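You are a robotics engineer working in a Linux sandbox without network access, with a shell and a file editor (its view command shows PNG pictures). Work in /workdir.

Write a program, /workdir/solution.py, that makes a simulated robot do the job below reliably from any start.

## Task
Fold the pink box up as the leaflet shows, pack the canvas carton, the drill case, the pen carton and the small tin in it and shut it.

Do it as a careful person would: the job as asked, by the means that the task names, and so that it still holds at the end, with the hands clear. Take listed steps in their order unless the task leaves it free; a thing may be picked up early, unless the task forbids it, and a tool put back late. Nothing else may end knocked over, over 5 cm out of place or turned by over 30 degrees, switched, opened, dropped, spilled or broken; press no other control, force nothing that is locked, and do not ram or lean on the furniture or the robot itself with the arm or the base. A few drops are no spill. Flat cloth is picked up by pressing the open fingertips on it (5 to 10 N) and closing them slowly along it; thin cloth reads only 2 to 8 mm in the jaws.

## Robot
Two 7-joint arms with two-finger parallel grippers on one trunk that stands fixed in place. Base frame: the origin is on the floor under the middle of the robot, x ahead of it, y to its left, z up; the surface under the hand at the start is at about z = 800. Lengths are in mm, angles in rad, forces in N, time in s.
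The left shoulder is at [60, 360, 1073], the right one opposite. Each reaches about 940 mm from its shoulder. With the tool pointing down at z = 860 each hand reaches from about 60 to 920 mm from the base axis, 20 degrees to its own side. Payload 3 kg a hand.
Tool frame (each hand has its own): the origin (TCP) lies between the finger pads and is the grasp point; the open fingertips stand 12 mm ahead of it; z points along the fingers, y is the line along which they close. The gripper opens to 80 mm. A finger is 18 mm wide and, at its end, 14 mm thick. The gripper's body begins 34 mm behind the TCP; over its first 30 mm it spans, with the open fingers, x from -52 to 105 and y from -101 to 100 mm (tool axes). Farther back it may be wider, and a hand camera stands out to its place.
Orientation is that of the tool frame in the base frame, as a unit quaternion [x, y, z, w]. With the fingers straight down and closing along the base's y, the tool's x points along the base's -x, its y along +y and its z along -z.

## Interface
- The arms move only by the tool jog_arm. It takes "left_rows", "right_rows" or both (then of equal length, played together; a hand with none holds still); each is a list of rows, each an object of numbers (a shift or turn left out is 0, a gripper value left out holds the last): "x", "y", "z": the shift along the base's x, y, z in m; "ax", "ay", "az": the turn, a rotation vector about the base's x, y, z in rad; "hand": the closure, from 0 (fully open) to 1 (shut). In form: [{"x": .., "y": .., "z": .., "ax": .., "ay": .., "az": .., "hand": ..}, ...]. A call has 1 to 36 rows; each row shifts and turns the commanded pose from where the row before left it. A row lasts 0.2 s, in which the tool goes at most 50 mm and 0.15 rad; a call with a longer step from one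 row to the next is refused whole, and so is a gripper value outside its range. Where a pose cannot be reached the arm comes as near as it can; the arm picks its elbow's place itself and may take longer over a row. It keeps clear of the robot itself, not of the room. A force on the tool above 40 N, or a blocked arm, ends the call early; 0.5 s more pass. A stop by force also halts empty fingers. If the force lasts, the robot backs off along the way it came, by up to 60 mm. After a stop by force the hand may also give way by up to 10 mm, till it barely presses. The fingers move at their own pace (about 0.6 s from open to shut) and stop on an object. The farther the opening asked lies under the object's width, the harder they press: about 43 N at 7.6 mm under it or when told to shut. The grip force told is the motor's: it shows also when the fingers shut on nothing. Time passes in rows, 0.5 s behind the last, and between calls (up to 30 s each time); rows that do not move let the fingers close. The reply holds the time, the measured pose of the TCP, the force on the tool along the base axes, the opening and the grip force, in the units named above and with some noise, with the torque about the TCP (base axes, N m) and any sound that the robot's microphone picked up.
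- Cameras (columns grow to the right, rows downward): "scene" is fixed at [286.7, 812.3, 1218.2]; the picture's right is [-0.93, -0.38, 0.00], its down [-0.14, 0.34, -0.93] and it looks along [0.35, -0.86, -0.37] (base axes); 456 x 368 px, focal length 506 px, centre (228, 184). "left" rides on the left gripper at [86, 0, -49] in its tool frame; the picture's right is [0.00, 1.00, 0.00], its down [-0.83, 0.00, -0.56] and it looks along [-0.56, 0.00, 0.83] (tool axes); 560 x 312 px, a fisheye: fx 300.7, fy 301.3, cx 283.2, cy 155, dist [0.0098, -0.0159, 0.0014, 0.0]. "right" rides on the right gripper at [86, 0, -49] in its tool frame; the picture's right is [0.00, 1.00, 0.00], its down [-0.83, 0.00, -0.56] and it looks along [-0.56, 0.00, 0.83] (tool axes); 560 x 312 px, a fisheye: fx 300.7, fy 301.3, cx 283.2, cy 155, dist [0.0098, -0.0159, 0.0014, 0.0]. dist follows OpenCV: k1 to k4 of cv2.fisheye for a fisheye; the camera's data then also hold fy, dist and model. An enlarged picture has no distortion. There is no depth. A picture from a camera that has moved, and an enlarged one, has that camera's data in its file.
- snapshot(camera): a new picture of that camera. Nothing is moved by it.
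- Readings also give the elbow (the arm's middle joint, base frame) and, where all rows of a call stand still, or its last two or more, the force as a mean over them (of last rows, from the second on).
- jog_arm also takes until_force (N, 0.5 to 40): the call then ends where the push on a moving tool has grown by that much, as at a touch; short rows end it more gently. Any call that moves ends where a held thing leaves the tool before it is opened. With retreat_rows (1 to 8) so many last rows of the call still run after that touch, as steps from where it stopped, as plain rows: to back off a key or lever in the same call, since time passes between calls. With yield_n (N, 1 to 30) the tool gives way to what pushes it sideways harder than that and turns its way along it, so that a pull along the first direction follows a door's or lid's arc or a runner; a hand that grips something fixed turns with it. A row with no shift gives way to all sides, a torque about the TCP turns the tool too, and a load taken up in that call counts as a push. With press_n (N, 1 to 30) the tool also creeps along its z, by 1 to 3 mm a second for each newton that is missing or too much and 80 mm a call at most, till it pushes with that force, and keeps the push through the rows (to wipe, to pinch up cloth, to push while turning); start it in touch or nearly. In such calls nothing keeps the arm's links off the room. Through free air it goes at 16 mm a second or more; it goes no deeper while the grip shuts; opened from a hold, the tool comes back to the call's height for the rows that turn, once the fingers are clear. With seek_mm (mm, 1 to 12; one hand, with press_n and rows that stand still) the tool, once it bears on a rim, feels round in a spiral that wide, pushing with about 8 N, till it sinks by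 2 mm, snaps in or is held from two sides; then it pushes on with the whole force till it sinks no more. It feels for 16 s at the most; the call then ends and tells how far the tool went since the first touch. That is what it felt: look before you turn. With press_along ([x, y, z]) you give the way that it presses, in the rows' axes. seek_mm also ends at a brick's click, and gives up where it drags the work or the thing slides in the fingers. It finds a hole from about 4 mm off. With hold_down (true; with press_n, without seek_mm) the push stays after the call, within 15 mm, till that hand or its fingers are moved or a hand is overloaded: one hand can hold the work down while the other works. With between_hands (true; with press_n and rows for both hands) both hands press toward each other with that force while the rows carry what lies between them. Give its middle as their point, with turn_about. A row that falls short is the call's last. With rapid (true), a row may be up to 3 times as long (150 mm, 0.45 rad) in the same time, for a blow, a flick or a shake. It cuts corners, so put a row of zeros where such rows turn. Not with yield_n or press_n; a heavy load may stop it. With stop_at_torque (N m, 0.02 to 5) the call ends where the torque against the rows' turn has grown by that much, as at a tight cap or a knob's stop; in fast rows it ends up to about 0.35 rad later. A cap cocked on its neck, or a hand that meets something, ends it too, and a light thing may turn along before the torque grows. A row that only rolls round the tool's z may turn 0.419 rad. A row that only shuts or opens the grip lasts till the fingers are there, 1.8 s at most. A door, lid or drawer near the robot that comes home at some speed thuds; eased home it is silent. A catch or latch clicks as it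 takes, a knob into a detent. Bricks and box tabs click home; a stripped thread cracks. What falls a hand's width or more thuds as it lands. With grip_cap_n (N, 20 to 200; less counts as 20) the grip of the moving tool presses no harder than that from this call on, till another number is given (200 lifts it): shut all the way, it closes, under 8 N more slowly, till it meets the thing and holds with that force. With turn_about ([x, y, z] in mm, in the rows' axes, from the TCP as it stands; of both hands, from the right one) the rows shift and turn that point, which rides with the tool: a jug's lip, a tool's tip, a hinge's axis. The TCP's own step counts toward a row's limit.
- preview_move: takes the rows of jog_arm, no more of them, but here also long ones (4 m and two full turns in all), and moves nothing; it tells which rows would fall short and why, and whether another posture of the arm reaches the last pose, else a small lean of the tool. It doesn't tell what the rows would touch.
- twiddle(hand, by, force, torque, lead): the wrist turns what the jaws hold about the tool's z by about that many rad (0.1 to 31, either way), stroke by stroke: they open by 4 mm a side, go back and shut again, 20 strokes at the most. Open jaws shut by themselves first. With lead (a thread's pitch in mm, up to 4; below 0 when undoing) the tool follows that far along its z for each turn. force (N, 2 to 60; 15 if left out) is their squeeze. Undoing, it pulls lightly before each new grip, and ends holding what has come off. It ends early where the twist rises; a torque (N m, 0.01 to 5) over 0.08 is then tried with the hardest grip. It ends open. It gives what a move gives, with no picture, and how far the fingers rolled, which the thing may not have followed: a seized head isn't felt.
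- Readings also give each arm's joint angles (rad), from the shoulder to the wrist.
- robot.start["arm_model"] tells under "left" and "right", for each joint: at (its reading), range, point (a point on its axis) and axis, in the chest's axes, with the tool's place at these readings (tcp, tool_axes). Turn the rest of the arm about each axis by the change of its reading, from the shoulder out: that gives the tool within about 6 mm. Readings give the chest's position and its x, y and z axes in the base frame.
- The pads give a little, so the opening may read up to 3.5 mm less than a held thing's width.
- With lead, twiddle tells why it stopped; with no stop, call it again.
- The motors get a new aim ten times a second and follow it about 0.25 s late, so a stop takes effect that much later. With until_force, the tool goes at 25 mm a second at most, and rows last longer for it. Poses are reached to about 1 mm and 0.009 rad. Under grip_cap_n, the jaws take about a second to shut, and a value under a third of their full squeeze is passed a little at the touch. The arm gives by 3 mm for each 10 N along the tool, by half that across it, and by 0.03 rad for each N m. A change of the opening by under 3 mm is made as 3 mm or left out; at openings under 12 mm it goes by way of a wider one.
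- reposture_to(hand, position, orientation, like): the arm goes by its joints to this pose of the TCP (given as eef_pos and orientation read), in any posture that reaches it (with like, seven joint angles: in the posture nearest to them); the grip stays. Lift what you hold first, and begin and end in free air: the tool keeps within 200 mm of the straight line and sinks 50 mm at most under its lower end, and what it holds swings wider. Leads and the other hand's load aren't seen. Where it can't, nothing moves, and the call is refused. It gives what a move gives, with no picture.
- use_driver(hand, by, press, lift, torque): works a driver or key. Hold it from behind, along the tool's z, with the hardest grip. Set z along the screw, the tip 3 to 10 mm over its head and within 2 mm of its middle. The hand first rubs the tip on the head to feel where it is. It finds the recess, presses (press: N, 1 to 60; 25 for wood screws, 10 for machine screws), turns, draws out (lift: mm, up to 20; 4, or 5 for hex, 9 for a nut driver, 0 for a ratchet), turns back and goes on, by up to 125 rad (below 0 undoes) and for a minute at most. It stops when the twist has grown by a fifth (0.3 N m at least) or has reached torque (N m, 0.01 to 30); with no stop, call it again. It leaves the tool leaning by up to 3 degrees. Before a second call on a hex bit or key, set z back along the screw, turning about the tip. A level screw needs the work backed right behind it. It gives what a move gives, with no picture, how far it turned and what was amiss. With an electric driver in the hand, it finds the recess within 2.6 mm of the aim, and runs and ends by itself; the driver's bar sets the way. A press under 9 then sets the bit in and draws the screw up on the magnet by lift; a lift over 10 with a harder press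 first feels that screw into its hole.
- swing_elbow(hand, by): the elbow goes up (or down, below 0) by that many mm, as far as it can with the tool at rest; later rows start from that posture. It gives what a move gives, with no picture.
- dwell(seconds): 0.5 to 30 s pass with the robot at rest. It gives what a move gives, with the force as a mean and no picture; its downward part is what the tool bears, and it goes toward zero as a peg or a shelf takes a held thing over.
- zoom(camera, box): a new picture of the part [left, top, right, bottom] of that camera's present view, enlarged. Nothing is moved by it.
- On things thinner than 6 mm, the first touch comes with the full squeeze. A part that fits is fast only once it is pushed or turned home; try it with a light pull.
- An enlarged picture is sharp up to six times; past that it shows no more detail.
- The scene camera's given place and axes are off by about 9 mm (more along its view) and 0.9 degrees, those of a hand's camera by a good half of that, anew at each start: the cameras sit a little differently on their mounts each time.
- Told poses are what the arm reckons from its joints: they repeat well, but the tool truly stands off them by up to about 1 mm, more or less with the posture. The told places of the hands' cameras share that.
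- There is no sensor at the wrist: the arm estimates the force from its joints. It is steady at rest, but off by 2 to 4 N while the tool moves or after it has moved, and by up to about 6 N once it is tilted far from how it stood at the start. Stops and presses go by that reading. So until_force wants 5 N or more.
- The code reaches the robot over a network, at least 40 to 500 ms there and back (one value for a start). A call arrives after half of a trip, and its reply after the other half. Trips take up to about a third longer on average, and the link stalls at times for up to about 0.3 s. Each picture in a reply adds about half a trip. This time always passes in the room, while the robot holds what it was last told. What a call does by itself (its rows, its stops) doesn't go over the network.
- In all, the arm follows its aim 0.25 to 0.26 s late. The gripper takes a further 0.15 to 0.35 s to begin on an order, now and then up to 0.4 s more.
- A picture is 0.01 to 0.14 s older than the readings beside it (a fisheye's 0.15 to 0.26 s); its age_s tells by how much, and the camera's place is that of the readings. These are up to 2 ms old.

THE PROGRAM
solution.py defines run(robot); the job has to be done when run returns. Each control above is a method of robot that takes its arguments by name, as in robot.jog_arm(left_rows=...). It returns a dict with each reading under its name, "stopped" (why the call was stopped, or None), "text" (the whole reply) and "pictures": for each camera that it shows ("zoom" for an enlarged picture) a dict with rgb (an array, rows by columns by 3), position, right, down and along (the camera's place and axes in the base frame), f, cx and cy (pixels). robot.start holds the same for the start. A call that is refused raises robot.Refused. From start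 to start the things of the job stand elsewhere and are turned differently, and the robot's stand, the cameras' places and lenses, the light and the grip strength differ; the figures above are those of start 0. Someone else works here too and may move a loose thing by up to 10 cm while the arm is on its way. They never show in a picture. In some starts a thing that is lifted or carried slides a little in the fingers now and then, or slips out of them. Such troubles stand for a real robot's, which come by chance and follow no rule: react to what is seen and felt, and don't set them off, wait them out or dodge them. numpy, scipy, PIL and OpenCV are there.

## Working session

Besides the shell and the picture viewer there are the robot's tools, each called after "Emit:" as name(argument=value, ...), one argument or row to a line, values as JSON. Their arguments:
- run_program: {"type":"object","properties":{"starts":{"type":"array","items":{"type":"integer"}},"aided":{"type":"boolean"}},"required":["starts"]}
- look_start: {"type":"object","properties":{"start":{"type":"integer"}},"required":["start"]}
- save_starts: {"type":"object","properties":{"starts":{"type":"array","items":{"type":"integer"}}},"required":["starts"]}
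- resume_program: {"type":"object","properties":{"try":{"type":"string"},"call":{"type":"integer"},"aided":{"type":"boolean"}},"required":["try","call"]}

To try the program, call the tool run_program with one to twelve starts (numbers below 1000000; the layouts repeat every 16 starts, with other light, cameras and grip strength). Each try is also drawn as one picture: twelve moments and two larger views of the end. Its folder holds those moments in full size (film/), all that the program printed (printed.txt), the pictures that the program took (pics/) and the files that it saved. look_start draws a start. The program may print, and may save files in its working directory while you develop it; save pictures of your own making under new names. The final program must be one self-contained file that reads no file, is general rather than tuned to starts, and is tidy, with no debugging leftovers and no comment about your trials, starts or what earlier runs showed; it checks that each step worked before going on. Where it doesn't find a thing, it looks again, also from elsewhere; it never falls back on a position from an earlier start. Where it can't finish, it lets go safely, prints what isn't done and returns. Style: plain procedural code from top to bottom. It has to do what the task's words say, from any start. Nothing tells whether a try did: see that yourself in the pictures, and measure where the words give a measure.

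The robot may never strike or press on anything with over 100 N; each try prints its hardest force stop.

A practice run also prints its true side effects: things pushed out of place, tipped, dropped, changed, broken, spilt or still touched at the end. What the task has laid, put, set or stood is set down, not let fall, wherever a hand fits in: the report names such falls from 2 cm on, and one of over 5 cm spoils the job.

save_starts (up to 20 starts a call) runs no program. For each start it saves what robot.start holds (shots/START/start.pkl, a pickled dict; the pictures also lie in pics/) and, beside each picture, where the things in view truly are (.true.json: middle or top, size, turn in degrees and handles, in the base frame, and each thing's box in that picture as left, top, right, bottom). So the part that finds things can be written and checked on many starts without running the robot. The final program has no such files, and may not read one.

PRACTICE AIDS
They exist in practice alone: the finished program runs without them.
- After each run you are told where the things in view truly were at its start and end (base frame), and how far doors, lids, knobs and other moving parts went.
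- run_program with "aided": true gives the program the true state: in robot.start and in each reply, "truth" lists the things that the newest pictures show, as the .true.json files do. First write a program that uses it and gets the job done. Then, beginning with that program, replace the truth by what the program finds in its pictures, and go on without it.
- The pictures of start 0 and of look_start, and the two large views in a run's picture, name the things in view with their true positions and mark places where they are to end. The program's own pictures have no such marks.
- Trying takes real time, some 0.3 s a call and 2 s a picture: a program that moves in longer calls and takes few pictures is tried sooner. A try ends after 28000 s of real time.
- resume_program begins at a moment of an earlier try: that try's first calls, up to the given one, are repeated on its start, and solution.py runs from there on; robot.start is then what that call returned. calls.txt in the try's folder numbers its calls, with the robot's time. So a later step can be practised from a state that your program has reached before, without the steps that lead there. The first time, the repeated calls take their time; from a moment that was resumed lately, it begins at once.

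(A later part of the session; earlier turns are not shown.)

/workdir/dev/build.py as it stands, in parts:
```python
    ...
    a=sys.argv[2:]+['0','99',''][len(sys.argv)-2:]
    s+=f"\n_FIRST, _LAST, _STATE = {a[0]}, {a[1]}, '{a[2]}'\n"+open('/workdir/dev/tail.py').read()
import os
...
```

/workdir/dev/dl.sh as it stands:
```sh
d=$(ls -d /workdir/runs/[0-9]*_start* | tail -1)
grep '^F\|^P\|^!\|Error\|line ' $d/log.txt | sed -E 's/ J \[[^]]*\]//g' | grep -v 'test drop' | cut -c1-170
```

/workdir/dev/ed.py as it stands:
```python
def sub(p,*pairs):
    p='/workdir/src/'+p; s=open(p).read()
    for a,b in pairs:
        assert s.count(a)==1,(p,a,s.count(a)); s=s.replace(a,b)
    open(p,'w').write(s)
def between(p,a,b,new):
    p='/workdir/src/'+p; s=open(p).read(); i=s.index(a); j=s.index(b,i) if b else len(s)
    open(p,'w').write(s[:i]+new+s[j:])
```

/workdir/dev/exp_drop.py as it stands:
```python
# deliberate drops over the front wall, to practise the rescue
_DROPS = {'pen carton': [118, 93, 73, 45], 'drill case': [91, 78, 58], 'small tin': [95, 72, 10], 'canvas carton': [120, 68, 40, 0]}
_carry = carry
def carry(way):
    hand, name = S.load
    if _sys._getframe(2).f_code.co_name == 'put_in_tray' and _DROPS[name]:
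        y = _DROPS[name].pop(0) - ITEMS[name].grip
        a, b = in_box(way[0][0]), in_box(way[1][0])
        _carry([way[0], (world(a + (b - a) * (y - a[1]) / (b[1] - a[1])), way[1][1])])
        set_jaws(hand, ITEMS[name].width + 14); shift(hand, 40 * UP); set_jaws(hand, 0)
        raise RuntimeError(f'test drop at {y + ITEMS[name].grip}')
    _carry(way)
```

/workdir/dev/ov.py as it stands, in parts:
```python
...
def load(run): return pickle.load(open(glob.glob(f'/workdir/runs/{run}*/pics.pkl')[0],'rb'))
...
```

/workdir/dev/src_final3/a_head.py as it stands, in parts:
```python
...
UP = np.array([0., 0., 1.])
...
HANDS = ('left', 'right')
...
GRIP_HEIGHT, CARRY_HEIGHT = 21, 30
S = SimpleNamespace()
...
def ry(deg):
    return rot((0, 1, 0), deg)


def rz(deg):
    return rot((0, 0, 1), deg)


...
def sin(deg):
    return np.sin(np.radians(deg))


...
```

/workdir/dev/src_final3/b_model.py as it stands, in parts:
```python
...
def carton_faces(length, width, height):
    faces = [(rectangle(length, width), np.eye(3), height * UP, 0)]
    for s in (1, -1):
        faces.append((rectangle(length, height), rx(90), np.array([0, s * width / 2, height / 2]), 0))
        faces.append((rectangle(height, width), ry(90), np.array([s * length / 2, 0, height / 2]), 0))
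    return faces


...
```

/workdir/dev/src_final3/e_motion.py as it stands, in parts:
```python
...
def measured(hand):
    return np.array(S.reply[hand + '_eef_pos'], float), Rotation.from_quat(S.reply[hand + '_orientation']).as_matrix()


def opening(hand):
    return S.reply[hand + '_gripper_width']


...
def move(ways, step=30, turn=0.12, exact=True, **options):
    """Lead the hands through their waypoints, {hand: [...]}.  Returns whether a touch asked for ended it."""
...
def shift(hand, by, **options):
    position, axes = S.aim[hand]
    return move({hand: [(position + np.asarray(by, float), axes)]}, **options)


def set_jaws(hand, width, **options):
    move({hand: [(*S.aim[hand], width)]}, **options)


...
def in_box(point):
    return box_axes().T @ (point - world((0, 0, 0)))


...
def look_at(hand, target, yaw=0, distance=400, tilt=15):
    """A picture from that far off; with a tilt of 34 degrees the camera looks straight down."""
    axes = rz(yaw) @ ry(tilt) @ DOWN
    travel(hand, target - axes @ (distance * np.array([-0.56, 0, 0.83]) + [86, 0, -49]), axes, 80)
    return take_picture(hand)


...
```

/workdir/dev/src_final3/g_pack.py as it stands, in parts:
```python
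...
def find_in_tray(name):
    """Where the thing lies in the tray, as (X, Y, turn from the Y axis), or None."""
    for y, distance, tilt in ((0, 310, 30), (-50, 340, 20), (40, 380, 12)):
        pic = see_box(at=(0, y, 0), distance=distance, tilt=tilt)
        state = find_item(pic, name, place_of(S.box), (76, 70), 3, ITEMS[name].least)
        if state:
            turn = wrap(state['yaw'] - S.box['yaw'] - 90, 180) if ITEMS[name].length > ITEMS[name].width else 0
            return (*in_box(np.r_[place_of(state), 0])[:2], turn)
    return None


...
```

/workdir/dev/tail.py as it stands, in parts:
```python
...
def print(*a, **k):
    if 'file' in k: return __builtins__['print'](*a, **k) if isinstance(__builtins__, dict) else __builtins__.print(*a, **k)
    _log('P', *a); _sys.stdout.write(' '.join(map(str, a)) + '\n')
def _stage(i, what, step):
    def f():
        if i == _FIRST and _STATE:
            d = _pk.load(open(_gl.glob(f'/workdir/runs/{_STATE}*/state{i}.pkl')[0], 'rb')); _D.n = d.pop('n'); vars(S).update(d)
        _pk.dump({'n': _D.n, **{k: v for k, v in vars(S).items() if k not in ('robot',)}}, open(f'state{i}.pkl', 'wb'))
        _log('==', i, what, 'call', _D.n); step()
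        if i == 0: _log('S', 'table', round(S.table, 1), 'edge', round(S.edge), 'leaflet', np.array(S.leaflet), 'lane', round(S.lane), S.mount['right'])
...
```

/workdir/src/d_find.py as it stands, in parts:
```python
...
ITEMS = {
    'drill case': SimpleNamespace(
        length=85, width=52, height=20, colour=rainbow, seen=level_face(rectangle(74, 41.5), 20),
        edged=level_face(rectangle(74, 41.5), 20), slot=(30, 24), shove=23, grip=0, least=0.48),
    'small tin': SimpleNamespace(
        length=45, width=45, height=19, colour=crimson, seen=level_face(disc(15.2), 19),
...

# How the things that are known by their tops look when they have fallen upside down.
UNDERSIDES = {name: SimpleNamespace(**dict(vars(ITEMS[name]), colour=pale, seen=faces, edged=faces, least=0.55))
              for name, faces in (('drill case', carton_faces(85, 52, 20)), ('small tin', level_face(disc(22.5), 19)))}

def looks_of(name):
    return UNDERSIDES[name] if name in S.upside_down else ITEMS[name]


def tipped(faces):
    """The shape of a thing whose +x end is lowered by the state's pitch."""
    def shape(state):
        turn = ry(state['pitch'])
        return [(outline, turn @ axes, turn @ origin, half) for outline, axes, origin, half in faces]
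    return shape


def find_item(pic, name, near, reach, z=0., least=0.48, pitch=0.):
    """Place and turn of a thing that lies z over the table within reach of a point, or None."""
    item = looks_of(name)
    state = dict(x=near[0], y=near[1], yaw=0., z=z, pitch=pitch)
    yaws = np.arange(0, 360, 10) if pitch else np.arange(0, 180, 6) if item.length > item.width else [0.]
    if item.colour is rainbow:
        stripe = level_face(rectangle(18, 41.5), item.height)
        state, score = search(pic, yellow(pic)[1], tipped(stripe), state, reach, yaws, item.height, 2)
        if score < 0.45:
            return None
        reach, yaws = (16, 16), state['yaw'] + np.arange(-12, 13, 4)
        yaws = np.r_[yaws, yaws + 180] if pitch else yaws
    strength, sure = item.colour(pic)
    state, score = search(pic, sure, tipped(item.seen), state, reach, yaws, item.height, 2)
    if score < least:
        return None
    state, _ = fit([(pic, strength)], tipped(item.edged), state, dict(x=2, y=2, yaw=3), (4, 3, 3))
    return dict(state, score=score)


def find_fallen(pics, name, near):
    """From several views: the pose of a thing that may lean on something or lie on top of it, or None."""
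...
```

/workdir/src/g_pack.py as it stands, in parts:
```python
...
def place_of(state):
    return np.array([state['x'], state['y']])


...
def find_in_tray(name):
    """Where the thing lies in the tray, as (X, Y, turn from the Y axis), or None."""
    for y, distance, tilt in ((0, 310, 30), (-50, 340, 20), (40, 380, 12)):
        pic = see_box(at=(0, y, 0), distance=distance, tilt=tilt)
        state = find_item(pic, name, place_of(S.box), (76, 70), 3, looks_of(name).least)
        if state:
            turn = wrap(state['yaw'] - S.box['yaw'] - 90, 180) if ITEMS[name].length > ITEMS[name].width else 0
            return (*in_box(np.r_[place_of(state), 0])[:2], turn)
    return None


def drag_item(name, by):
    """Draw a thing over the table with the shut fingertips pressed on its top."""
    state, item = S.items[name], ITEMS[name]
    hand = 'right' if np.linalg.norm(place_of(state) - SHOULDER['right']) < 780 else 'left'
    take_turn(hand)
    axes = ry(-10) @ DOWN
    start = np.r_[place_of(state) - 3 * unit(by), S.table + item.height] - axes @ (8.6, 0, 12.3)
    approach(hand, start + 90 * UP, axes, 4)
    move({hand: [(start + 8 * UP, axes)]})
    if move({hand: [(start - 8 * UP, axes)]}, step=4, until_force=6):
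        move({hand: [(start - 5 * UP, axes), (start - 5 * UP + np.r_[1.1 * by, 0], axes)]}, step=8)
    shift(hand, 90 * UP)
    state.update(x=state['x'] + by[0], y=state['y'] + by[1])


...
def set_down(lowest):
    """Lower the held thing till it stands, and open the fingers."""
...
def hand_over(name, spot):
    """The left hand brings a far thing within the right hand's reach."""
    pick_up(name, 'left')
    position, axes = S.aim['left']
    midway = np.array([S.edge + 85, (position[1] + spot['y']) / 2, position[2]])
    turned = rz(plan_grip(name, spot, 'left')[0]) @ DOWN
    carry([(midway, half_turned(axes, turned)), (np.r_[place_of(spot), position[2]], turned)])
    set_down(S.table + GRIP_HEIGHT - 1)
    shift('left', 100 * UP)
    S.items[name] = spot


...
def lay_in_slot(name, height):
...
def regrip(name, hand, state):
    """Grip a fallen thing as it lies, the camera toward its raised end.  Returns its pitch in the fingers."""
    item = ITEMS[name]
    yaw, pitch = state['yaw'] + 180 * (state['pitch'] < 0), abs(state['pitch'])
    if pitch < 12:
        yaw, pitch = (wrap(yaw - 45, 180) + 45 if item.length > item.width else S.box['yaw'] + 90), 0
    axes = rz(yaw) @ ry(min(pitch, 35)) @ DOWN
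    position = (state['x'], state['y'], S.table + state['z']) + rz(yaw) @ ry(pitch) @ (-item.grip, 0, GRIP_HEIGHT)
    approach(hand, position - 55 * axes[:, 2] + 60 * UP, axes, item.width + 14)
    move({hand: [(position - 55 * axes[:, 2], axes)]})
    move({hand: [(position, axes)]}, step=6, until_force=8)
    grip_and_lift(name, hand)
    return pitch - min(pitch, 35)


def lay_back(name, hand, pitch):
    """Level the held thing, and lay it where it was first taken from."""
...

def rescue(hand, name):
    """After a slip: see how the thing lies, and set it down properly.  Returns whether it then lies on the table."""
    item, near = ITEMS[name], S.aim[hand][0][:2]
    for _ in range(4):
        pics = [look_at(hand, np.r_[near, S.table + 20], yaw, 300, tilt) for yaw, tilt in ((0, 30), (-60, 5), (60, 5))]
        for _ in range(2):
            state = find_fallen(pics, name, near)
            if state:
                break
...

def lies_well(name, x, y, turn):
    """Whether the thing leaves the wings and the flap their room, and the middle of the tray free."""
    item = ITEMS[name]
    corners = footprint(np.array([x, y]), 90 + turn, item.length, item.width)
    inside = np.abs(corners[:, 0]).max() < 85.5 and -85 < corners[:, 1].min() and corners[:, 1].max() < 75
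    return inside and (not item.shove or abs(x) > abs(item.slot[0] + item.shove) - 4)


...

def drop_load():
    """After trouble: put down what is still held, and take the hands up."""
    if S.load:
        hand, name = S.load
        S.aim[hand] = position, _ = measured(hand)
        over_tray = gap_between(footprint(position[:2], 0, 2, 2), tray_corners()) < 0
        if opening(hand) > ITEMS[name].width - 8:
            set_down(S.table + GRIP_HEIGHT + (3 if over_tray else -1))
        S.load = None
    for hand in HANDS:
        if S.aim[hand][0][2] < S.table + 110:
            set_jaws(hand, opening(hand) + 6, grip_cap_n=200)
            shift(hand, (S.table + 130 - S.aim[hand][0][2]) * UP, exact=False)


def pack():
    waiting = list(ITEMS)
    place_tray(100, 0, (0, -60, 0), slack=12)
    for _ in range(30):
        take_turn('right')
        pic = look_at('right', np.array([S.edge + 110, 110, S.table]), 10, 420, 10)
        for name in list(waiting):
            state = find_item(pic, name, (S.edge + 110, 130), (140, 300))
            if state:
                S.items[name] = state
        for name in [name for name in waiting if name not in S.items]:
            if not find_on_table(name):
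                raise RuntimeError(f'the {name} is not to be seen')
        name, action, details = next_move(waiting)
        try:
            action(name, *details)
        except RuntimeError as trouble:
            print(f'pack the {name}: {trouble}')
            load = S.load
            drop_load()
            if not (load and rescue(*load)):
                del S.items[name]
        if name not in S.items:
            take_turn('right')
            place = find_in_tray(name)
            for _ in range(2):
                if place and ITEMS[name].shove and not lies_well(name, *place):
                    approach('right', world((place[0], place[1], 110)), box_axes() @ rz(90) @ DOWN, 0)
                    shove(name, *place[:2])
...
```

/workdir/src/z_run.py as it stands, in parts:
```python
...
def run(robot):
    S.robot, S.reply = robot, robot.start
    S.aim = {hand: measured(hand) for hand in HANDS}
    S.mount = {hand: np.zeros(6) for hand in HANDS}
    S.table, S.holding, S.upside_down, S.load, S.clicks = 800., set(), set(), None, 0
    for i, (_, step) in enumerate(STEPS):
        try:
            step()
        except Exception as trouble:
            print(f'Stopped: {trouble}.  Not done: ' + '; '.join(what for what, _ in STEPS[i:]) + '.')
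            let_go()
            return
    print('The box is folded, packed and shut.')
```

Emit:
resume_program(
  try="061_start17",
  call=275,
  aided=true,
)

```text
start 17: the program ran to its end; ended at 1098 s after 340 calls; force stops 0; side effects: kit wax was dropped, not set down; small tin was let fall 5 cm into its place; picture: runs/080_start17/film.png
truly, at the start (base frame, mm): pink box middle [608.0, -318.0, 801.0], turned 178.0 degrees; canvas carton middle [652.0, 211.0, 810.0], turned 92.0 degrees; pink box inside top [608.0, -319.0, 803.0], turned 178.0 degrees; drill case middle [635.0, -43.0, 810.0], turned 165.0 degrees; pen carton middle [535.0, 45.0, 809.0], turned -108.0 degrees; small tin middle [540.0, 157.0, 809.0], turned 18.0 degrees; pink box right front ear middle [494.0, -200.0, 801.0], turned to -0.0 degrees (shut 90.0, open 0.0); pink box right side middle [490.0, -313.0, 801.0], turned to -0.0 degrees (shut 90.0, open 0.0); pink box front wall middle [612.0, -205.0, 801.0], turned to -0.0 degrees (shut 90.0, open 0.0); pink box wall top middle [614.0, -175.0, 801.0], turned to -0.0 degrees (shut 90.0, open 0.0); pink box inner wall middle [615.0, -145.0, 801.0], turned to -0.0 degrees (shut 90.0, open 0.0); pink box right back ear middle [485.0, -425.0, 801.0], turned to 0.0 degrees (shut 90.0, open 0.0); pink box left front ear middle [730.0, -210.0, 801.0], turned to -0.0 degrees (shut 90.0, open 0.0); pink box back wall middle [603.0, -431.0, 801.0], turned to -0.0 degrees (shut 90.0, open 0.0); pink box left side middle [726.0, -323.0, 801.0], turned to 0.0 degrees (shut 90.0, open 0.0); leaflet middle [794.0, 140.0, 933.0], turned -90.0 degrees
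truly, at the end (base frame, mm): pink box middle [589.0, -266.0, 801.0], turned 180.0 degrees; canvas carton middle [543.0, -261.0, 825.0], turned 95.0 degrees; pink box inside top [589.0, -267.0, 803.0], turned 180.0 degrees; drill case middle [638.0, -242.0, 813.0], turned 92.0 degrees; pen carton middle [517.0, -270.0, 812.0], turned -86.0 degrees; small tin middle [588.0, -231.0, 812.0], turned -100.0 degrees; pink box wall top middle [590.0, -182.0, 855.0], turned to 88.2 degrees (shut 90.0, open 0.0); pink box left side middle [681.0, -266.0, 828.0], turned to 90.2 degrees (shut 90.0, open 0.0); pink box inner wall middle [590.0, -186.0, 829.0], turned to 91.0 degrees (shut 90.0, open 0.0); pink box front wall middle [590.0, -179.0, 828.0], turned to 89.5 degrees (shut 90.0, open 0.0); pink box left back ear middle [651.0, -350.0, 828.0], turned to 88.4 degrees (shut 90.0, open 0.0); pink box right side middle [498.0, -265.0, 828.0], turned to 89.9 degrees (shut 90.0, open 0.0); pink box right back ear middle [527.0, -349.0, 828.0], turned to 88.8 degrees (shut 90.0, open 0.0); pink box back wall middle [589.0, -379.0, 802.0], turned to 0.0 degrees (shut 90.0, open 0.0); pink box left lid wing middle [674.0, -491.0, 822.0], turned to 91.2 degrees (shut 90.0, open 0.0); pink box lid middle [588.0, -487.0, 802.0], turned to -0.0 degrees (shut 90.0, open 0.0)
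truly, parts that move: pink box right front ear turns from 90 (shut) to 0 (open) degrees: -0 at the start, -0 to 89.6 on the way, 89.6 at the end; pink box right side turns from 90 (shut) to 0 (open) degrees: -0 at the start, -0 to 89.9 on the way, 89.9 at the end; pink box front wall turns from 90 (shut) to 0 (open) degrees: -0 at the start, -0 to 89.5 on the way, 89.5 at the end; pink box wall top turns from 90 (shut) to 0 (open) degrees: -0 at the start, -0 to 88.3 on the way, 88.2 at the end; pink box inner wall turns from 90 (shut) to 0 (open) degrees: -0 at the start, -0 to 91 on the way, 91 at the end; pink box right back ear turns from 90 (shut) to 0 (open) degrees: 0 at the start, 0 to 88.8 on the way, 88.8 at the end; pink box left front ear turns from 90 (shut) to 0 (open) degrees: -0 at the start, -0 to -0 on the way, -0 at the end; pink box back wall turns from 90 (shut) to 0 (open) degrees: -0 at the start, -0 to 0.1 on the way, 0 at the end
pack the drill case: test drop at 91
pack the drill case: test drop at 78
pack the pen carton: test drop at 118
pack the pen carton: test drop at 93
pack the pen carton: test drop at 73
pack the pen carton: test drop at 45
pack the small tin: test drop at 95
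pack the small tin: test drop at 72
pick up the fallen small tin: the fingers have missed the small tin
pick up the fallen small tin: the fingers have missed the small tin
pack the canvas carton: test drop at 120
pack the canvas carton: test drop at 68
pick up the fallen canvas carton: the fingers have missed the canvas carton
The box is folded, packed and shut.
```

```bash
cd /workdir && sh dev/dl.sh
```

```text
F 296 drill case - truth [ 51.1 225.8  10.2] yaw 165.0 tilt 0
F 296 drill case [-24.9 184.8  11.9] yaw 129 pitch 1 truth [ 51.1 225.8  10.2] yaw 165.0 tilt 0
F 317 drill case - truth [ 17.3 -12.4  13.2] yaw 91.0 tilt 0
F 317 drill case [ 17.3 -12.4  14. ] yaw 91 pitch -0 truth [ 17.3 -12.4  13.2] yaw 91.0 tilt 0
F 353 pen carton [-32.8 125.3  42.7] yaw 93 pitch 32 truth [-32.6 126.8  41.2] yaw -87.0 tilt 32
F 382 pen carton [-32.6 115.   46.4] yaw 89 pitch 38 truth [-32.5 116.8  45.2] yaw -91.0 tilt 37
! 390 set_down<lay_back  r [-49.5 315.   20.8] F [ 1.3 -0.5  1.1] w 24.8 stopped in row 6 (right hand): the force on the tool changed by as much as was asked; the command
F 411 pen carton [-32.3  59.3  49.2] yaw 269 pitch 39 truth [-33.   58.8  50.2] yaw -91.0 tilt 39
F 440 pen carton [-36.5  42.1  42.7] yaw 269 pitch 31 truth [-36.8  42.8  43.2] yaw 89.0 tilt 31
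F 490 small tin [ 14.7 229.1  10.3] yaw 20 pitch 5 truth [ 14.8 231.    9.2] yaw -9.0 tilt 0
F 509 small tin [47.9  5.7 21.7] yaw 280 pitch 63 truth [ 2.9 35.8 12.2] yaw -102.0 tilt 180
! 512 regrip<rescue  r [ 55.3 -31.6  69. ] F [0.9 0.3 4.1] w 58.8 stopped in row 3 (right hand): the force on the tool changed by as much as was asked; the commanded pose
P pick up the fallen small tin: the fingers have missed the small tin
F 521 small tin - truth [ 1.9 36.8 12.2] yaw -102.0 tilt 180
F 521 small tin [ 2.1 35.2 12.9] yaw 2 pitch -1 truth [ 1.9 36.8 12.2] yaw -102.0 tilt 180
! 524 regrip<rescue  r [ 2.2 34.6 35.4] F [0.4 0.5 1. ] w 59.1 stopped in row 10 (right hand): the force on the tool changed by as much as was asked; the commanded pose n
P pick up the fallen small tin: the fingers have missed the small tin
! 535 shove<pack  r [-42.9  35.9  33.4] F [0.8 2.1 2.7] w 0.0 stopped in row 15 (right hand): the force on the tool changed by as much as was asked; the commanded pose no
! 544 shove<pack  r [-43.1  34.9  33.2] F [0.6 0.8 1.4] w 0.0 stopped in row 15 (right hand): the force on the tool changed by as much as was asked; the commanded pose no
! 555 drag_item<pack  l [ 69.4 479.1  33.7] F [-0.3  0.9  2.8] w 3.8 stopped in row 4 (left hand): the force on the tool changed by as much as was asked; the commanded po
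F 578 canvas carton [-14.8 123.6  45.3] yaw 90 pitch 33 truth [-15.  124.7  44.2] yaw 90.0 tilt 33
F 607 canvas carton [-33.4   4.5  19.6] yaw 94 pitch 0 truth [-33.9   5.4  24.2] yaw 94.0 tilt 34
! 610 regrip<rescue  r [-30.9 -21.5  33.4] F [ 4.  -1.2  0.7] w 59.8 stopped in row 10 (right hand): the force on the tool changed by as much as was asked; the commanded 
P pick up the fallen canvas carton: the fingers have missed the canvas carton
P The box is folded, packed and shut.
```

```bash
cd /workdir && python - <<'E'
import sys; sys.path.insert(0,'dev')
from ed import *
sub('d_find.py',("""def looks_of(name):
    return UNDERSIDES[name] if name in S.upside_down else ITEMS[name]


""",""),("""    item = looks_of(name)
    state = dict(""","""    item = S.looks[name]
    state = dict("""),("""    item = looks_of(name)
    views = ""","""    item = S.looks[name]
    views = """))
between('g_pack.py','def rescue(','def lies_well','''def see_fallen(hand, name, near):
    """The pose of a fallen thing, which may now show its underside, or None."""
    pics = [look_at(hand, np.r_[near, S.table + 20], yaw, 300, tilt) for yaw, tilt in ((0, 30), (-60, 5), (60, 5))]
    best, side_up = None, ITEMS[name]
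    for looks in filter(None, (ITEMS[name], UNDERSIDES.get(name))):
        S.looks[name] = looks
        state = find_fallen(pics, name, near)
        if state and (best is None or state['score'] > best['score']):
            best, side_up = state, looks
    S.looks[name] = side_up
    return best


def rescue(hand, name):
    """After a slip: see how the thing lies, and set it down properly.  Returns whether it then lies on the table."""
    item, near = ITEMS[name], S.aim[hand][0][:2]
    for tries in range(4):
        state = see_fallen(hand, name, near)
        if state is None:
            return False
        x, y = np.abs(in_box(np.r_[place_of(state), 0])[:2])
        raised = state['z'] + item.length / 2 * abs(sin(state['pitch']))
        if raised < 12 and max(x, y) > 90:
            S.items[name] = state
            return True
        if raised < 30 and max(x, y) < 90 and (tries or x + item.width / 2 > 62):
            return False
        try:
            pitch = regrip(name, hand, state)
            if raised < 12:
                lay_in_slot(name, 33)
                return False
            lay_back(name, hand, pitch)
            return True
        except RuntimeError as trouble:
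            print(f'pick up the fallen {name}: {trouble}')
            near = S.aim[hand][0][:2]
            drop_load()
    raise RuntimeError(f'the {name} has fallen and lies askew')


''')
sub('g_pack.py',("looks_of(name).least","S.looks[name].least"))
sub('z_run.py',("S.table, S.holding, S.upside_down, S.load, S.clicks = 800., set(), set(), None, 0","S.table, S.holding, S.looks, S.load, S.clicks = 800., set(), dict(ITEMS), None, 0"))
s=open('dev/tail.py').read()
s=s.replace("""yaw {r['yaw']:.0f} pitch {r['pitch']:.0f}\"""","""yaw {r['yaw']:.0f} pitch {r['pitch']:.0f} s {r['score']:.2f}\"""")
s=s.replace("if k not in ('robot',)","if k not in ('robot', 'looks')")
open('dev/tail.py','w').write(s)
E
sed -i "s/^_DROPS = .*/_DROPS = {'pen carton': [140, 83, 15], 'drill case': [116, 100, 66, 45], 'small tin': [88, 103, 15], 'canvas carton': [95, 40, 0]}/" dev/exp_drop.py
EXP=dev/exp_drop.py python dev/build.py dev 9 10 061_start18
```

```text
(no output)
```

Emit:
resume_program(
  try="061_start18",
  call=276,
  aided=true,
)

```text
start 18: the program ran to its end; ended at 1392 s after 541 calls; force stops 7, the hardest at 114 N; side effects: kit wax was dropped, not set down; small tin was let fall 5 cm into its place; picture: runs/081_start18/film.png
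truly, at the start (base frame, mm): pink box middle [642.0, -243.0, 801.0], turned 160.0 degrees; canvas carton middle [583.0, 284.0, 810.0], turned 29.0 degrees; pink box inside top [641.0, -244.0, 803.0], turned 160.0 degrees; drill case middle [590.0, 70.0, 810.0], turned -97.0 degrees; pen carton middle [523.0, 51.0, 809.0], turned -84.0 degrees; small tin middle [567.0, 177.0, 809.0], turned -8.0 degrees; leaflet middle [775.0, 206.0, 933.0], turned -88.0 degrees; pink box right side middle [531.0, -202.0, 801.0], turned to 0.0 degrees (shut 90.0, open 0.0); pink box right front ear middle [570.0, -96.0, 801.0], turned to -0.0 degrees (shut 90.0, open 0.0); pink box front wall middle [681.0, -137.0, 801.0], turned to -0.0 degrees (shut 90.0, open 0.0); pink box right back ear middle [492.0, -307.0, 801.0], turned to 0.0 degrees (shut 90.0, open 0.0); pink box back wall middle [603.0, -349.0, 801.0], turned to -0.0 degrees (shut 90.0, open 0.0); pink box wall top middle [692.0, -109.0, 801.0], turned to -0.0 degrees (shut 90.0, open 0.0); pink box inner wall middle [702.0, -81.0, 801.0], turned to -0.0 degrees (shut 90.0, open 0.0); pink box left side middle [753.0, -284.0, 801.0], turned to 0.0 degrees (shut 90.0, open 0.0); pink box left front ear middle [792.0, -178.0, 801.0], turned to -0.0 degrees (shut 90.0, open 0.0)
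truly, at the end (base frame, mm): pink box middle [583.0, -267.0, 801.0], turned 179.0 degrees; canvas carton middle [583.0, 284.0, 810.0], turned 29.0 degrees; pink box inside top [583.0, -269.0, 803.0], turned 179.0 degrees; drill case middle [638.0, -246.0, 813.0], turned -91.0 degrees; pen carton middle [516.0, -268.0, 812.0], turned 89.0 degrees; small tin middle [616.0, -89.0, 809.0], turned -50.0 degrees; pink box right lid wing middle [493.0, -490.0, 822.0], turned to 91.9 degrees (shut 90.0, open 0.0); pink box lid flap middle [577.0, -580.0, 821.0], turned to 62.0 degrees (shut 90.0, open 0.0); pink box right back ear middle [519.0, -350.0, 828.0], turned to 88.4 degrees (shut 90.0, open 0.0); pink box lid middle [579.0, -488.0, 801.0], turned to 0.0 degrees (shut 90.0, open 0.0); pink box back wall middle [581.0, -380.0, 801.0], turned to -0.0 degrees (shut 90.0, open 0.0); pink box left lid wing middle [665.0, -493.0, 822.0], turned to 91.1 degrees (shut 90.0, open 0.0); pink box left back ear middle [644.0, -352.0, 828.0], turned to 88.6 degrees (shut 90.0, open 0.0); pink box right side middle [492.0, -265.0, 828.0], turned to 90.0 degrees (shut 90.0, open 0.0); pink box left side middle [675.0, -269.0, 828.0], turned to 89.2 degrees (shut 90.0, open 0.0); pink box wall top middle [585.0, -184.0, 855.0], turned to 89.6 degrees (shut 90.0, open 0.0)
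truly, parts that move: pink box right side turns from 90 (shut) to 0 (open) degrees: 0 at the start, 0 to 129.6 on the way, 90 at the end; pink box right front ear turns from 90 (shut) to 0 (open) degrees: -0 at the start, -0 to 170.7 on the way, 89.6 at the end; pink box front wall turns from 90 (shut) to 0 (open) degrees: -0 at the start, -0.3 to 90.6 on the way, 89.5 at the end; pink box right back ear turns from 90 (shut) to 0 (open) degrees: 0 at the start, 0 to 171.5 on the way, 88.4 at the end; pink box back wall turns from 90 (shut) to 0 (open) degrees: -0 at the start, -1.3 to 1.3 on the way, -0 at the end; pink box wall top turns from 90 (shut) to 0 (open) degrees: -0 at the start, -0.3 to 99.1 on the way, 89.6 at the end; pink box inner wall turns from 90 (shut) to 0 (open) degrees: -0 at the start, -0.2 to 110.9 on the way, 89.6 at the end; pink box left side turns from 90 (shut) to 0 (open) degrees: 0 at the start, 0 to 129.1 on the way, 89.2 at the end
 on the tool passed its limit at 40 N (the readings are from after the stop); the commanded pose is now the measured one
pack the pen carton: test drop at 140
pack the pen carton: the fingers have come down on the pen carton
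pack the pen carton: the fingers have come down on the pen carton
pack the pen carton: the fingers have come down on the pen carton
pack the pen carton: the fingers have come down on the pen carton
pack the pen carton: the fingers have come down on the pen carton
pack the pen carton: the fingers have come down on the pen carton
pack the pen carton: the fingers have come down on the pen carton
pack the pen carton: the fingers have come down on the pen carton
pack the pen carton: the fingers have come down on the pen carton
pack the pen carton: the fingers have come down on the pen carton
pack the pen carton: the fingers have come down on the pen carton
pack the pen carton: the fingers have come down on the pen carton
pack the pen carton: test drop at 83
pack the pen carton: test drop at 15
pack the drill case: test drop at 116
pack the drill case: test drop at 100
pick up the fallen drill case: stopped in row 13 (right hand): the held thing left the tool; the commanded pose is now the measured one
pack the drill case: test drop at 66
pack the drill case: test drop at 45
pack the small tin: stopped in row 3 (left hand): the force on the tool passed its limit at 40 N (the readings are from after the stop); the commanded pose is now the measured one
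pack the small tin: stopped in row 3 (left hand): the force on the tool passed its limit at 40 N (the readings are from after the stop); the commanded pose is now the measured one
pack the small tin: stopped in row 3 (left hand): the force on the tool passed its limit at 57 N (the readings are from after the stop); the commanded pose is now the measured one
pack the small tin: stopped in row 3 (left hand): the force on the tool passed its limit at 72 N (the readings are from after the stop); the commanded pose is now the measured one
pack the small tin: stopped in row 3 (left hand): the force on the tool passed its limit at 100 N (the readings are from after the stop); the commanded pose is now the measured one
pack the small tin: stopped in row 3 (left hand): the force on the tool passed its limit at 114 N (the readings are from after the stop); the commanded pose is now the measured one
Stopped: could not pack the small tin or the canvas carton.  Not done: pack the four things; shut the lid.
```

```bash
cd /workdir && sh dev/dl.sh | cut -c1-140
```

```text
F 297 small tin - truth [  3.4 148.8   8.7] yaw -53.0 tilt 180
F 297 small tin [  4.  148.6  10.3] yaw 298 pitch 0 s 0.84 truth [  3.4 148.8   8.7] yaw -53.0 tilt 180
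! 302 drag_item<pack  r [-58.1 319.1  31.6] F [ 0.6 -0.5 -1.1] w 7.9 stopped in row 4 (right hand): the force on the tool changed by as much
! 303 drag_item<pack  r [-58.2 318.9  31.5] F [ 0.  -1.1 -0.6] w 5.9 stopped in row 2 (right hand): the force on the tool passed its limit a
P pack the pen carton: stopped in row 2 (right hand): the force on the tool passed its limit at 40 N (the readings are from after the stop);
! 316 drag_item<pack  r [-56.5 318.2  31.7] F [-0.8 -0.7  0.8] w 3.4 stopped in row 4 (right hand): the force on the tool changed by as much
F 337 pen carton [-37.3 151.9   7.5] yaw 87 pitch -1 s 0.75 truth [-38.  151.9   8.7] yaw -92.0 tilt 0
! 343 pick_up<put_in_tray  r [-36.4 151.7  31.3] F [-0.6  0.6  0.9] w 43.9 stopped in row 4 (right hand): the force on the tool changed by a
P pack the pen carton: the fingers have come down on the pen carton
! 357 pick_up<put_in_tray  r [-39.4 151.6  31.3] F [ 0.1 -1.7  1. ] w 43.9 stopped in row 4 (right hand): the force on the tool changed by a
P pack the pen carton: the fingers have come down on the pen carton
! 371 pick_up<put_in_tray  r [-37.8 152.7  31.1] F [-0.5 -1.1  0.1] w 43.9 stopped in row 4 (right hand): the force on the tool changed by a
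P pack the pen carton: the fingers have come down on the pen carton
! 385 pick_up<put_in_tray  r [-38.2 152.6  31.3] F [0.1 0.  0.8] w 43.9 stopped in row 4 (right hand): the force on the tool changed by as m
P pack the pen carton: the fingers have come down on the pen carton
! 399 pick_up<put_in_tray  r [-36.1 152.   31.2] F [-1.2  0.5  0.9] w 43.9 stopped in row 4 (right hand): the force on the tool changed by a
P pack the pen carton: the fingers have come down on the pen carton
! 413 pick_up<put_in_tray  r [-36.9 151.6  31.5] F [-2.  -0.3 -0.4] w 43.9 stopped in row 4 (right hand): the force on the tool changed by a
P pack the pen carton: the fingers have come down on the pen carton
! 427 pick_up<put_in_tray  r [-37.2 153.2  31.3] F [1.  0.7 0.8] w 43.9 stopped in row 4 (right hand): the force on the tool changed by as m
P pack the pen carton: the fingers have come down on the pen carton
! 441 pick_up<put_in_tray  r [-38.4 150.4  31.5] F [-1.9 -0.1  1. ] w 43.9 stopped in row 4 (right hand): the force on the tool changed by a
P pack the pen carton: the fingers have come down on the pen carton
! 455 pick_up<put_in_tray  r [-38.5 151.8  31.2] F [-1.2 -0.1 -1.5] w 43.9 stopped in row 4 (right hand): the force on the tool changed by a
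P pack the pen carton: the fingers have come down on the pen carton
! 469 pick_up<put_in_tray  r [-37.2 150.8  31.2] F [-0.4  1.1 -1. ] w 43.9 stopped in row 4 (right hand): the force on the tool changed by a
P pack the pen carton: the fingers have come down on the pen carton
! 483 pick_up<put_in_tray  r [-38.2 152.   31.6] F [-1.5 -0.5 -0.4] w 43.9 stopped in row 4 (right hand): the force on the tool changed by a
P pack the pen carton: the fingers have come down on the pen carton
! 497 pick_up<put_in_tray  r [-38.3 152.3  31.1] F [ 0.5 -0.7  1.8] w 43.9 stopped in row 4 (right hand): the force on the tool changed by a
P pack the pen carton: the fingers have come down on the pen carton
F 524 pen carton [-30.6  82.4  65.3] yaw 89 pitch 0 s 0.82 truth [-37.1 150.4   8.7] yaw -92.0 tilt 0
F 553 pen carton [-43.9  13.2  12.1] yaw 88 pitch 0 s 0.76 truth [-37.1 150.4   8.7] yaw -92.0 tilt 0
! 575 drag_item<pack  r [ 10.1 336.9  33.7] F [ 0.2  0.5 -0.3] w 3.4 stopped in row 4 (right hand): the force on the tool changed by as much
F 596 drill case [  4.7 119.9  49.9] yaw 88 pitch 29 s 0.77 truth [  4.  119.5  47.7] yaw -91.0 tilt 29
F 596 drill case - truth [  4.  119.5  47.7] yaw -91.0 tilt 29
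! 604 set_down<lay_back  r [-22.3 338.6  22.7] F [ 0.1 -1.   0.6] w 51.7 stopped in row 6 (right hand): the force on the tool changed by as 
F 625 drill case [ 14.5 104.2  44.9] yaw 87 pitch 69 s 0.83 truth [  4.  119.5  47.7] yaw -91.0 tilt 29
F 625 drill case - truth [  4.  119.5  47.7] yaw -91.0 tilt 29
! 631 carry<carry  r [ -8.9 258.   99.9] F [-0.6  0.6  0.1] w 31.7 stopped in row 13 (right hand): the held thing left the tool; the command
P pick up the fallen drill case: stopped in row 13 (right hand): the held thing left the tool; the commanded pose is now the measured one
F 639 drill case - truth [-50.  219.4   9.7] yaw -147.0 tilt 180
F 639 drill case [-49.6 219.6  11. ] yaw 33 pitch 0 s 0.75 truth [-50.  219.4   9.7] yaw -147.0 tilt 180
F 658 drill case - truth [18.4 55.7 41.7] yaw -91.0 tilt 129
F 658 drill case [17.5 58.3 40.1] yaw 278 pitch 64 s 0.72 truth [18.4 55.7 41.7] yaw -91.0 tilt 129
F 687 drill case - truth [25.7 39.9 36.7] yaw 89.0 tilt 143
F 687 drill case [25.5 39.5 38.2] yaw 269 pitch 39 s 0.89 truth [25.7 39.9 36.7] yaw 89.0 tilt 143
! 725 drag_item<pack  l [110.9 376.5  73.5] F [-0.5  1.1 -2.4] w 3.4 stopped in row 3 (left hand): the force on the tool passed its limit at
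P pack the small tin: stopped in row 3 (left hand): the force on the tool passed its limit at 40 N (the readings are from after the stop); t
! 741 drag_item<pack  l [113.2 374.6  76.3] F [ 0.6  0.5 -0.1] w 4.3 stopped in row 3 (left hand): the force on the tool passed its limit at
P pack the small tin: stopped in row 3 (left hand): the force on the tool passed its limit at 40 N (the readings are from after the stop); t
! 756 drag_item<pack  l [114.7 374.7  56. ] F [-0.7  0.9  0.8] w 3.1 stopped in row 3 (left hand): the force on the tool passed its limit at
P pack the small tin: stopped in row 3 (left hand): the force on the tool passed its limit at 57 N (the readings are from after the stop); t
! 771 drag_item<pack  l [122.7 373.2  47.2] F [-2.8 -0.4  0. ] w 4.0 stopped in row 3 (left hand): the force on the tool passed its limit at
P pack the small tin: stopped in row 3 (left hand): the force on the tool passed its limit at 72 N (the readings are from after the stop); t
! 786 drag_item<pack  l [126.7 379.9  56.2] F [-1.1 -0.5 -0.1] w 3.2 stopped in row 3 (left hand): the force on the tool passed its limit at
P pack the small tin: stopped in row 3 (left hand): the force on the tool passed its limit at 100 N (the readings are from after the stop); 
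! 801 drag_item<pack  l [125.4 380.6  55.2] F [-2.4  0.8  2. ] w 4.1 stopped in row 3 (left hand): the force on the tool passed its limit at
P pack the small tin: stopped in row 3 (left hand): the force on the tool passed its limit at 114 N (the readings are from after the stop); 
P Stopped: could not pack the small tin or the canvas carton.  Not done: pack the four things; shut the lid.
```

```bash
cd /workdir && L=runs/081_start18/log.txt; grep '^i.*small tin' $L | awk '{print $2,$3,$6,$8,$9,$10}' | sed -n '1,8p;22,40p' | tr '\n' ';'; echo; grep '^S' runs/061_start18/log.txt; sed -E 's/ J \[[^]]*\]//g' $L | awk '$2>=298 && $2<=318' | grep -v '^i' | cut -c1-130; python - <<'E'
import pickle,sys,cv2,numpy as np
P=pickle.load(open('runs/081_start18/pics.pkl','rb'))
ims=[]
for n in (299,313,720,722):
    p=min(P,key=lambda p:abs(p['n']-n)); i=p['pic']['rgb'][:,:,::-1].copy(); cv2.putText(i,str(p['n']),(5,20),0,0.6,(0,255,255),2); ims.append(i)
cv2.imwrite('v/a.png',np.vstack([np.hstack(ims[:2]),np.hstack(ims[2:])]))
E
```

```text
280 r 569,178,-0 0.79 err 2.2,0.5,8;282 r 568,178,-0 0.86 err 1.3,0.6,8;299 r 696,106,0 0.54 err 105.6,224.4,53;313 r 695,107,0 0.54 err 104.9,224.5,53;320 r 694,106,-0 0.54 err 104.4,224.4,53;339 r 695,107,0 0.54 err 104.8,225.4,53;353 r 695,107,0 0.54 err 103.0,223.1,52;367 r 695,107,0 0.54 err 100.9,223.1,52;608 r 695,107,0 0.55 err 87.7,217.2,52;641 r 695,107,-0 0.54 err 78.8,196.4,50;670 r 696,106,-0 0.54 err 79.8,195.5,50;699 r 695,107,-0 0.55 err 78.6,196.3,50;722 r 695,107,-0 0.55 err 78.7,196.2,50;731 r - [616.0, -89.0, 809.0];733 r - [616.0, -89.0, 809.0];735 r - [616.0, -89.0, 809.0];737 r 696,106,0 0.55 err 80.4,195.2,50;747 r - [616.0, -89.0, 809.0];749 r - [616.0, -89.0, 809.0];751 r - [616.0, -89.0, 809.0];753 r 697,107,0 0.53 err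 80.8,195.9,50;762 r - [616.0, -89.0, 809.0];764 r - [616.0, -89.0, 809.0];766 r - [616.0, -89.0, 809.0];768 r 710,105,0 0.52 err 93.8,194.2,50;777 r - [616.0, -89.0, 809.0];779 r - [616.0, -89.0, 809.0];
S table 800.3 edge 480 leaflet [686.  -6.] lane -270 [-5.7  2.6 -2.3 -0.2  0.1  0. ]
# 298 travel<look_at  r [-95.2 359.7 320.9] F [ 0.7  1.1 -0.9] w 79.9
# 300 travel<approach  r [-58.7 319.1 121.7] F [-1.1 -1.  -0.5] w 52.0
# 301 drag_item<pack  r [-59.2 320.1  39.9] F [-1.6 -0.1 -0.1] w 28.1
! 302 drag_item<pack  r [-58.1 319.1  31.6] F [ 0.6 -0.5 -1.1] w 7.9 stopped in row 4 (right hand): the force on the tool changed 
! 303 drag_item<pack  r [-58.2 318.9  31.5] F [ 0.  -1.1 -0.6] w 5.9 stopped in row 2 (right hand): the force on the tool passed i
# 304 drop_load<pack  r [-58.3 318.9  31.6] F [ 0.  -1.3 -2.1] w 12.1
# 305 drop_load<pack  r [-57.9 318.1 129.8] F [-0.4 -2.  -0.3] w 12.1
# 306 travel<look_at  r [ 28.6   0.1 224.3] F [-0.9  0.6 -0.3] w 79.9
@ 307 r box 583.3,-267.0,-1.2 cov 0.97 err 1.3,-0.0,-0.2
# 308 travel<look_at  r [-18.3 -50.7 254.3] F [-3.  -0.2 -1.4] w 79.9
@ 309 r box 583.5,-266.9,-1.2 cov 0.96 err 1.5,0.1,-0.2
# 310 travel<look_at  r [-68.5  39.1 286.9] F [-2.1  0.4 -0.1] w 79.9
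@ 311 r box 582.7,-266.7,-1.2 cov 0.93 err 0.7,0.3,-0.2
# 312 travel<look_at  r [-93.8 358.5 321.6] F [-0.9  0.  -0.8] w 79.9
# 314 travel<approach  r [-57.  318.2 122.3] F [-2.  -0.6  0.3] w 3.4
# 315 drag_item<pack  r [-57.2 318.4  40.1] F [-0.2 -1.6  0. ] w 3.4
! 316 drag_item<pack  r [-56.5 318.2  31.7] F [-0.8 -0.7  0.8] w 3.4 stopped in row 4 (right hand): the force on the tool changed 
# 317 drag_item<pack  r [-74.6 307.6  31.3] F [3.6 1.4 7.9] w 3.2
# 318 drag_item<pack  r [-77.1 306.2 116. ] F [-0.3 -1.8 -1. ] w 3.4
```

View /workdir/v/a.png

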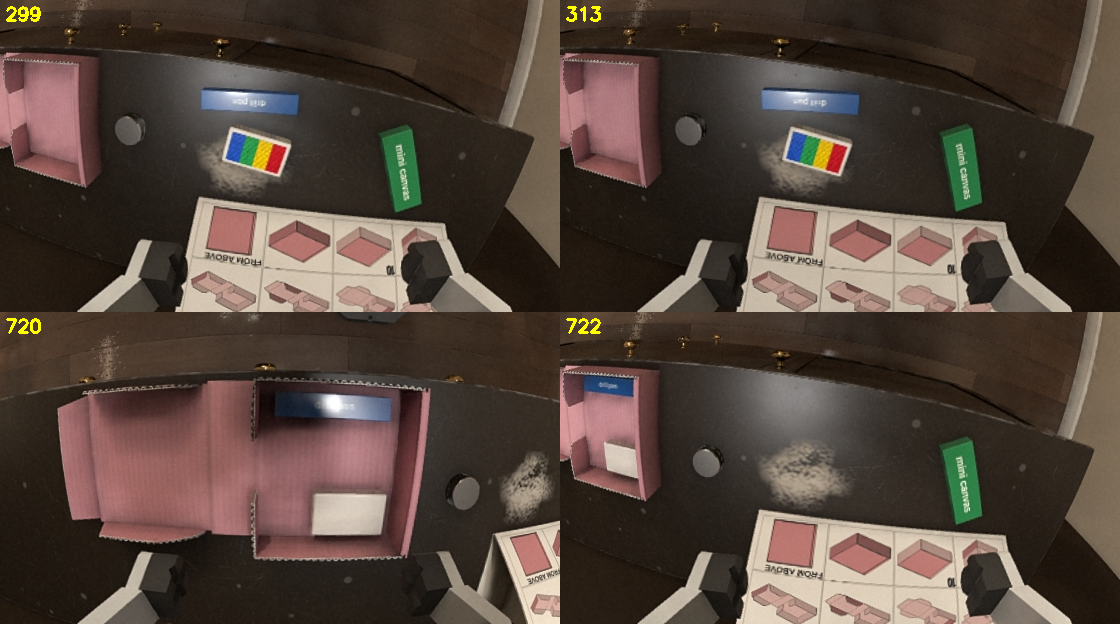

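```bash
cd /workdir && grep '^i.*drill' runs/081_start18/log.txt | awk '$2>636{print $2,$6,$8}' | tr '\n' ';'; python - <<'E'
import sys; sys.path.insert(0,'dev')
from ed import *
between('d_find.py','# How the things that are known','def tipped(','''# The drill case is known by its top; fallen upside down, it is plain white.
UNDERSIDES = {'drill case': SimpleNamespace(**dict(
    vars(ITEMS['drill case']), colour=pale, seen=carton_faces(85, 52, 20), edged=carton_faces(85, 52, 20)))}


''')
sub('d_find.py',("    if score < least:\n","    if score < (0.65 if item.colour is pale else least):\n"))
between('g_pack.py','def drop_load(','def pack(','''def drop_load():
    """After trouble: put down what is still held, and take the hands up."""
    if S.load:
        (hand, name), S.load = S.load, None
        S.aim[hand] = position, _ = measured(hand)
        if opening(hand) > ITEMS[name].width - 8:
            shift(hand, (S.table + GRIP_HEIGHT - position[2]) * UP, step=5, until_force=7)
    for hand in HANDS:
        set_jaws(hand, opening(hand) + 6, grip_cap_n=200)
        if S.aim[hand][0][2] < S.table + 110:
            shift(hand, (S.table + 130 - S.aim[hand][0][2]) * UP, exact=False)


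''')
sub('g_pack.py',("S.looks[name].least","ITEMS[name].least"),
("    move({hand: [(start + 8 * UP, axes)]})\n","    move({hand: [(start + 8 * UP, axes)]}, step=15)\n"),
("""    position = (state['x'], state['y'], S.table + state['z']) + rz(yaw) @ ry(pitch) @ (-item.grip, 0, GRIP_HEIGHT)
""","""    position = np.r_[place_of(state), S.table + state['z']]
    position += rz(yaw) @ ry(pitch) @ (-item.grip, 0, GRIP_HEIGHT - pitch / 10)
"""),
("""    set_down(S.table + GRIP_HEIGHT - 1)
    shift(hand, 100 * UP)
""","""    set_down(S.table + GRIP_HEIGHT - 5)
    shift(hand, 100 * UP)
"""),
("    waiting = list(ITEMS)\n","    waiting, knocks = list(ITEMS), 0\n"),
("""            load = S.load
            drop_load()
""","""            load, knocks = S.load, knocks + ('passed its limit' in str(trouble))
            drop_load()
            if knocks > 2:
                break
"""))
E
sed -i "s/^_DROPS = .*/_DROPS = {'pen carton': [140, 60], 'drill case': [100, 91, 62], 'small tin': [110, 15], 'canvas carton': [95, 40, 0]}/" dev/exp_drop.py
EXP=dev/exp_drop.py python dev/build.py dev 9 10 061_start18
```

```text
641 538,-45,33 0.83;643 539,-45,33 0.51;670 539,-45,28 0.82;672 540,-45,27 0.51;699 540,-41,27 0.82;701 542,-41,27 0.49;718 - [638.0,;720 639,-246,88 0.83;
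```

Emit:
resume_program(
  try="061_start18",
  call=276,
  aided=true,
)

```text
start 18: the program ran to its end; ended at 589 s after 68 calls; force stops 0; side effects: kit wax was dropped, not set down; small tin was let fall 6 cm into its place; picture: runs/082_start18/film.png
truly, at the start (base frame, mm): pink box middle [642.0, -243.0, 801.0], turned 160.0 degrees; canvas carton middle [583.0, 284.0, 810.0], turned 29.0 degrees; pink box inside top [641.0, -244.0, 803.0], turned 160.0 degrees; drill case middle [590.0, 70.0, 810.0], turned -97.0 degrees; pen carton middle [523.0, 51.0, 809.0], turned -84.0 degrees; small tin middle [567.0, 177.0, 809.0], turned -8.0 degrees; leaflet middle [775.0, 206.0, 933.0], turned -88.0 degrees; pink box right side middle [531.0, -202.0, 801.0], turned to 0.0 degrees (shut 90.0, open 0.0); pink box right front ear middle [570.0, -96.0, 801.0], turned to -0.0 degrees (shut 90.0, open 0.0); pink box front wall middle [681.0, -137.0, 801.0], turned to -0.0 degrees (shut 90.0, open 0.0); pink box right back ear middle [492.0, -307.0, 801.0], turned to 0.0 degrees (shut 90.0, open 0.0); pink box back wall middle [603.0, -349.0, 801.0], turned to -0.0 degrees (shut 90.0, open 0.0); pink box wall top middle [692.0, -109.0, 801.0], turned to -0.0 degrees (shut 90.0, open 0.0); pink box inner wall middle [702.0, -81.0, 801.0], turned to -0.0 degrees (shut 90.0, open 0.0); pink box left side middle [753.0, -284.0, 801.0], turned to 0.0 degrees (shut 90.0, open 0.0); pink box left front ear middle [792.0, -178.0, 801.0], turned to -0.0 degrees (shut 90.0, open 0.0)
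truly, at the end (base frame, mm): pink box middle [582.0, -267.0, 802.0], turned 179.0 degrees; canvas carton middle [583.0, 284.0, 810.0], turned 29.0 degrees; pink box inside top [582.0, -268.0, 803.0], turned 179.0 degrees; drill case middle [590.0, 70.0, 810.0], turned -97.0 degrees; pen carton middle [523.0, 51.0, 809.0], turned -84.0 degrees; small tin middle [583.0, -65.0, 809.0], turned -108.0 degrees; pink box right lid wing middle [492.0, -490.0, 822.0], turned to 91.9 degrees (shut 90.0, open 0.0); pink box lid flap middle [577.0, -580.0, 821.0], turned to 62.0 degrees (shut 90.0, open 0.0); pink box right back ear middle [519.0, -350.0, 828.0], turned to 88.4 degrees (shut 90.0, open 0.0); pink box lid middle [579.0, -488.0, 801.0], turned to 0.0 degrees (shut 90.0, open 0.0); pink box back wall middle [580.0, -380.0, 802.0], turned to -0.0 degrees (shut 90.0, open 0.0); pink box left lid wing middle [665.0, -493.0, 822.0], turned to 91.1 degrees (shut 90.0, open 0.0); pink box left back ear middle [644.0, -352.0, 828.0], turned to 88.6 degrees (shut 90.0, open 0.0); pink box right side middle [491.0, -265.0, 828.0], turned to 90.0 degrees (shut 90.0, open 0.0); pink box left side middle [674.0, -268.0, 828.0], turned to 89.2 degrees (shut 90.0, open 0.0); pink box wall top middle [584.0, -183.0, 855.0], turned to 89.6 degrees (shut 90.0, open 0.0)
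truly, parts that move: pink box right side turns from 90 (shut) to 0 (open) degrees: 0 at the start, 0 to 90 on the way, 90 at the end; pink box right front ear turns from 90 (shut) to 0 (open) degrees: -0 at the start, -0 to 89.6 on the way, 89.6 at the end; pink box front wall turns from 90 (shut) to 0 (open) degrees: -0 at the start, -0 to 89.5 on the way, 89.5 at the end; pink box right back ear turns from 90 (shut) to 0 (open) degrees: 0 at the start, 0 to 88.4 on the way, 88.4 at the end; pink box back wall turns from 90 (shut) to 0 (open) degrees: -0 at the start, -0 to -0 on the way, -0 at the end; pink box wall top turns from 90 (shut) to 0 (open) degrees: -0 at the start, -0 to 89.6 on the way, 89.6 at the end; pink box inner wall turns from 90 (shut) to 0 (open) degrees: -0 at the start, -0 to 89.6 on the way, 89.6 at the end; pink box left side turns from 90 (shut) to 0 (open) degrees: 0 at the start, 0 to 89.2 on the way, 89.2 at the end
pack the small tin: stopped in row 14 (right hand): the held thing left the tool; the commanded pose is now the measured one
pack the small tin: test drop at 110
Stopped: the small tin is not to be seen.  Not done: pack the four things; shut the lid.
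```

```bash
cd /workdir && sh dev/dl.sh | grep -v 'changed by\|changed $' | cut -c1-140
```

```text
! 287 carry<carry  r [-18.3 199.   51.4] F [-1.7 -0.7  1.2] w 35.8 stopped in row 14 (right hand): the held thing left the tool; the command
P pack the small tin: stopped in row 14 (right hand): the held thing left the tool; the commanded pose is now the measured one
F 296 small tin [-19.8 199.9  11.4] yaw 330 pitch 4 s 0.87 truth [-19.8 199.6   8.7] yaw -22.0 tilt 0
F 317 small tin - truth [ -4.8 201.9   8.7] yaw -108.0 tilt 180
P Stopped: the small tin is not to be seen.  Not done: pack the four things; shut the lid.
```

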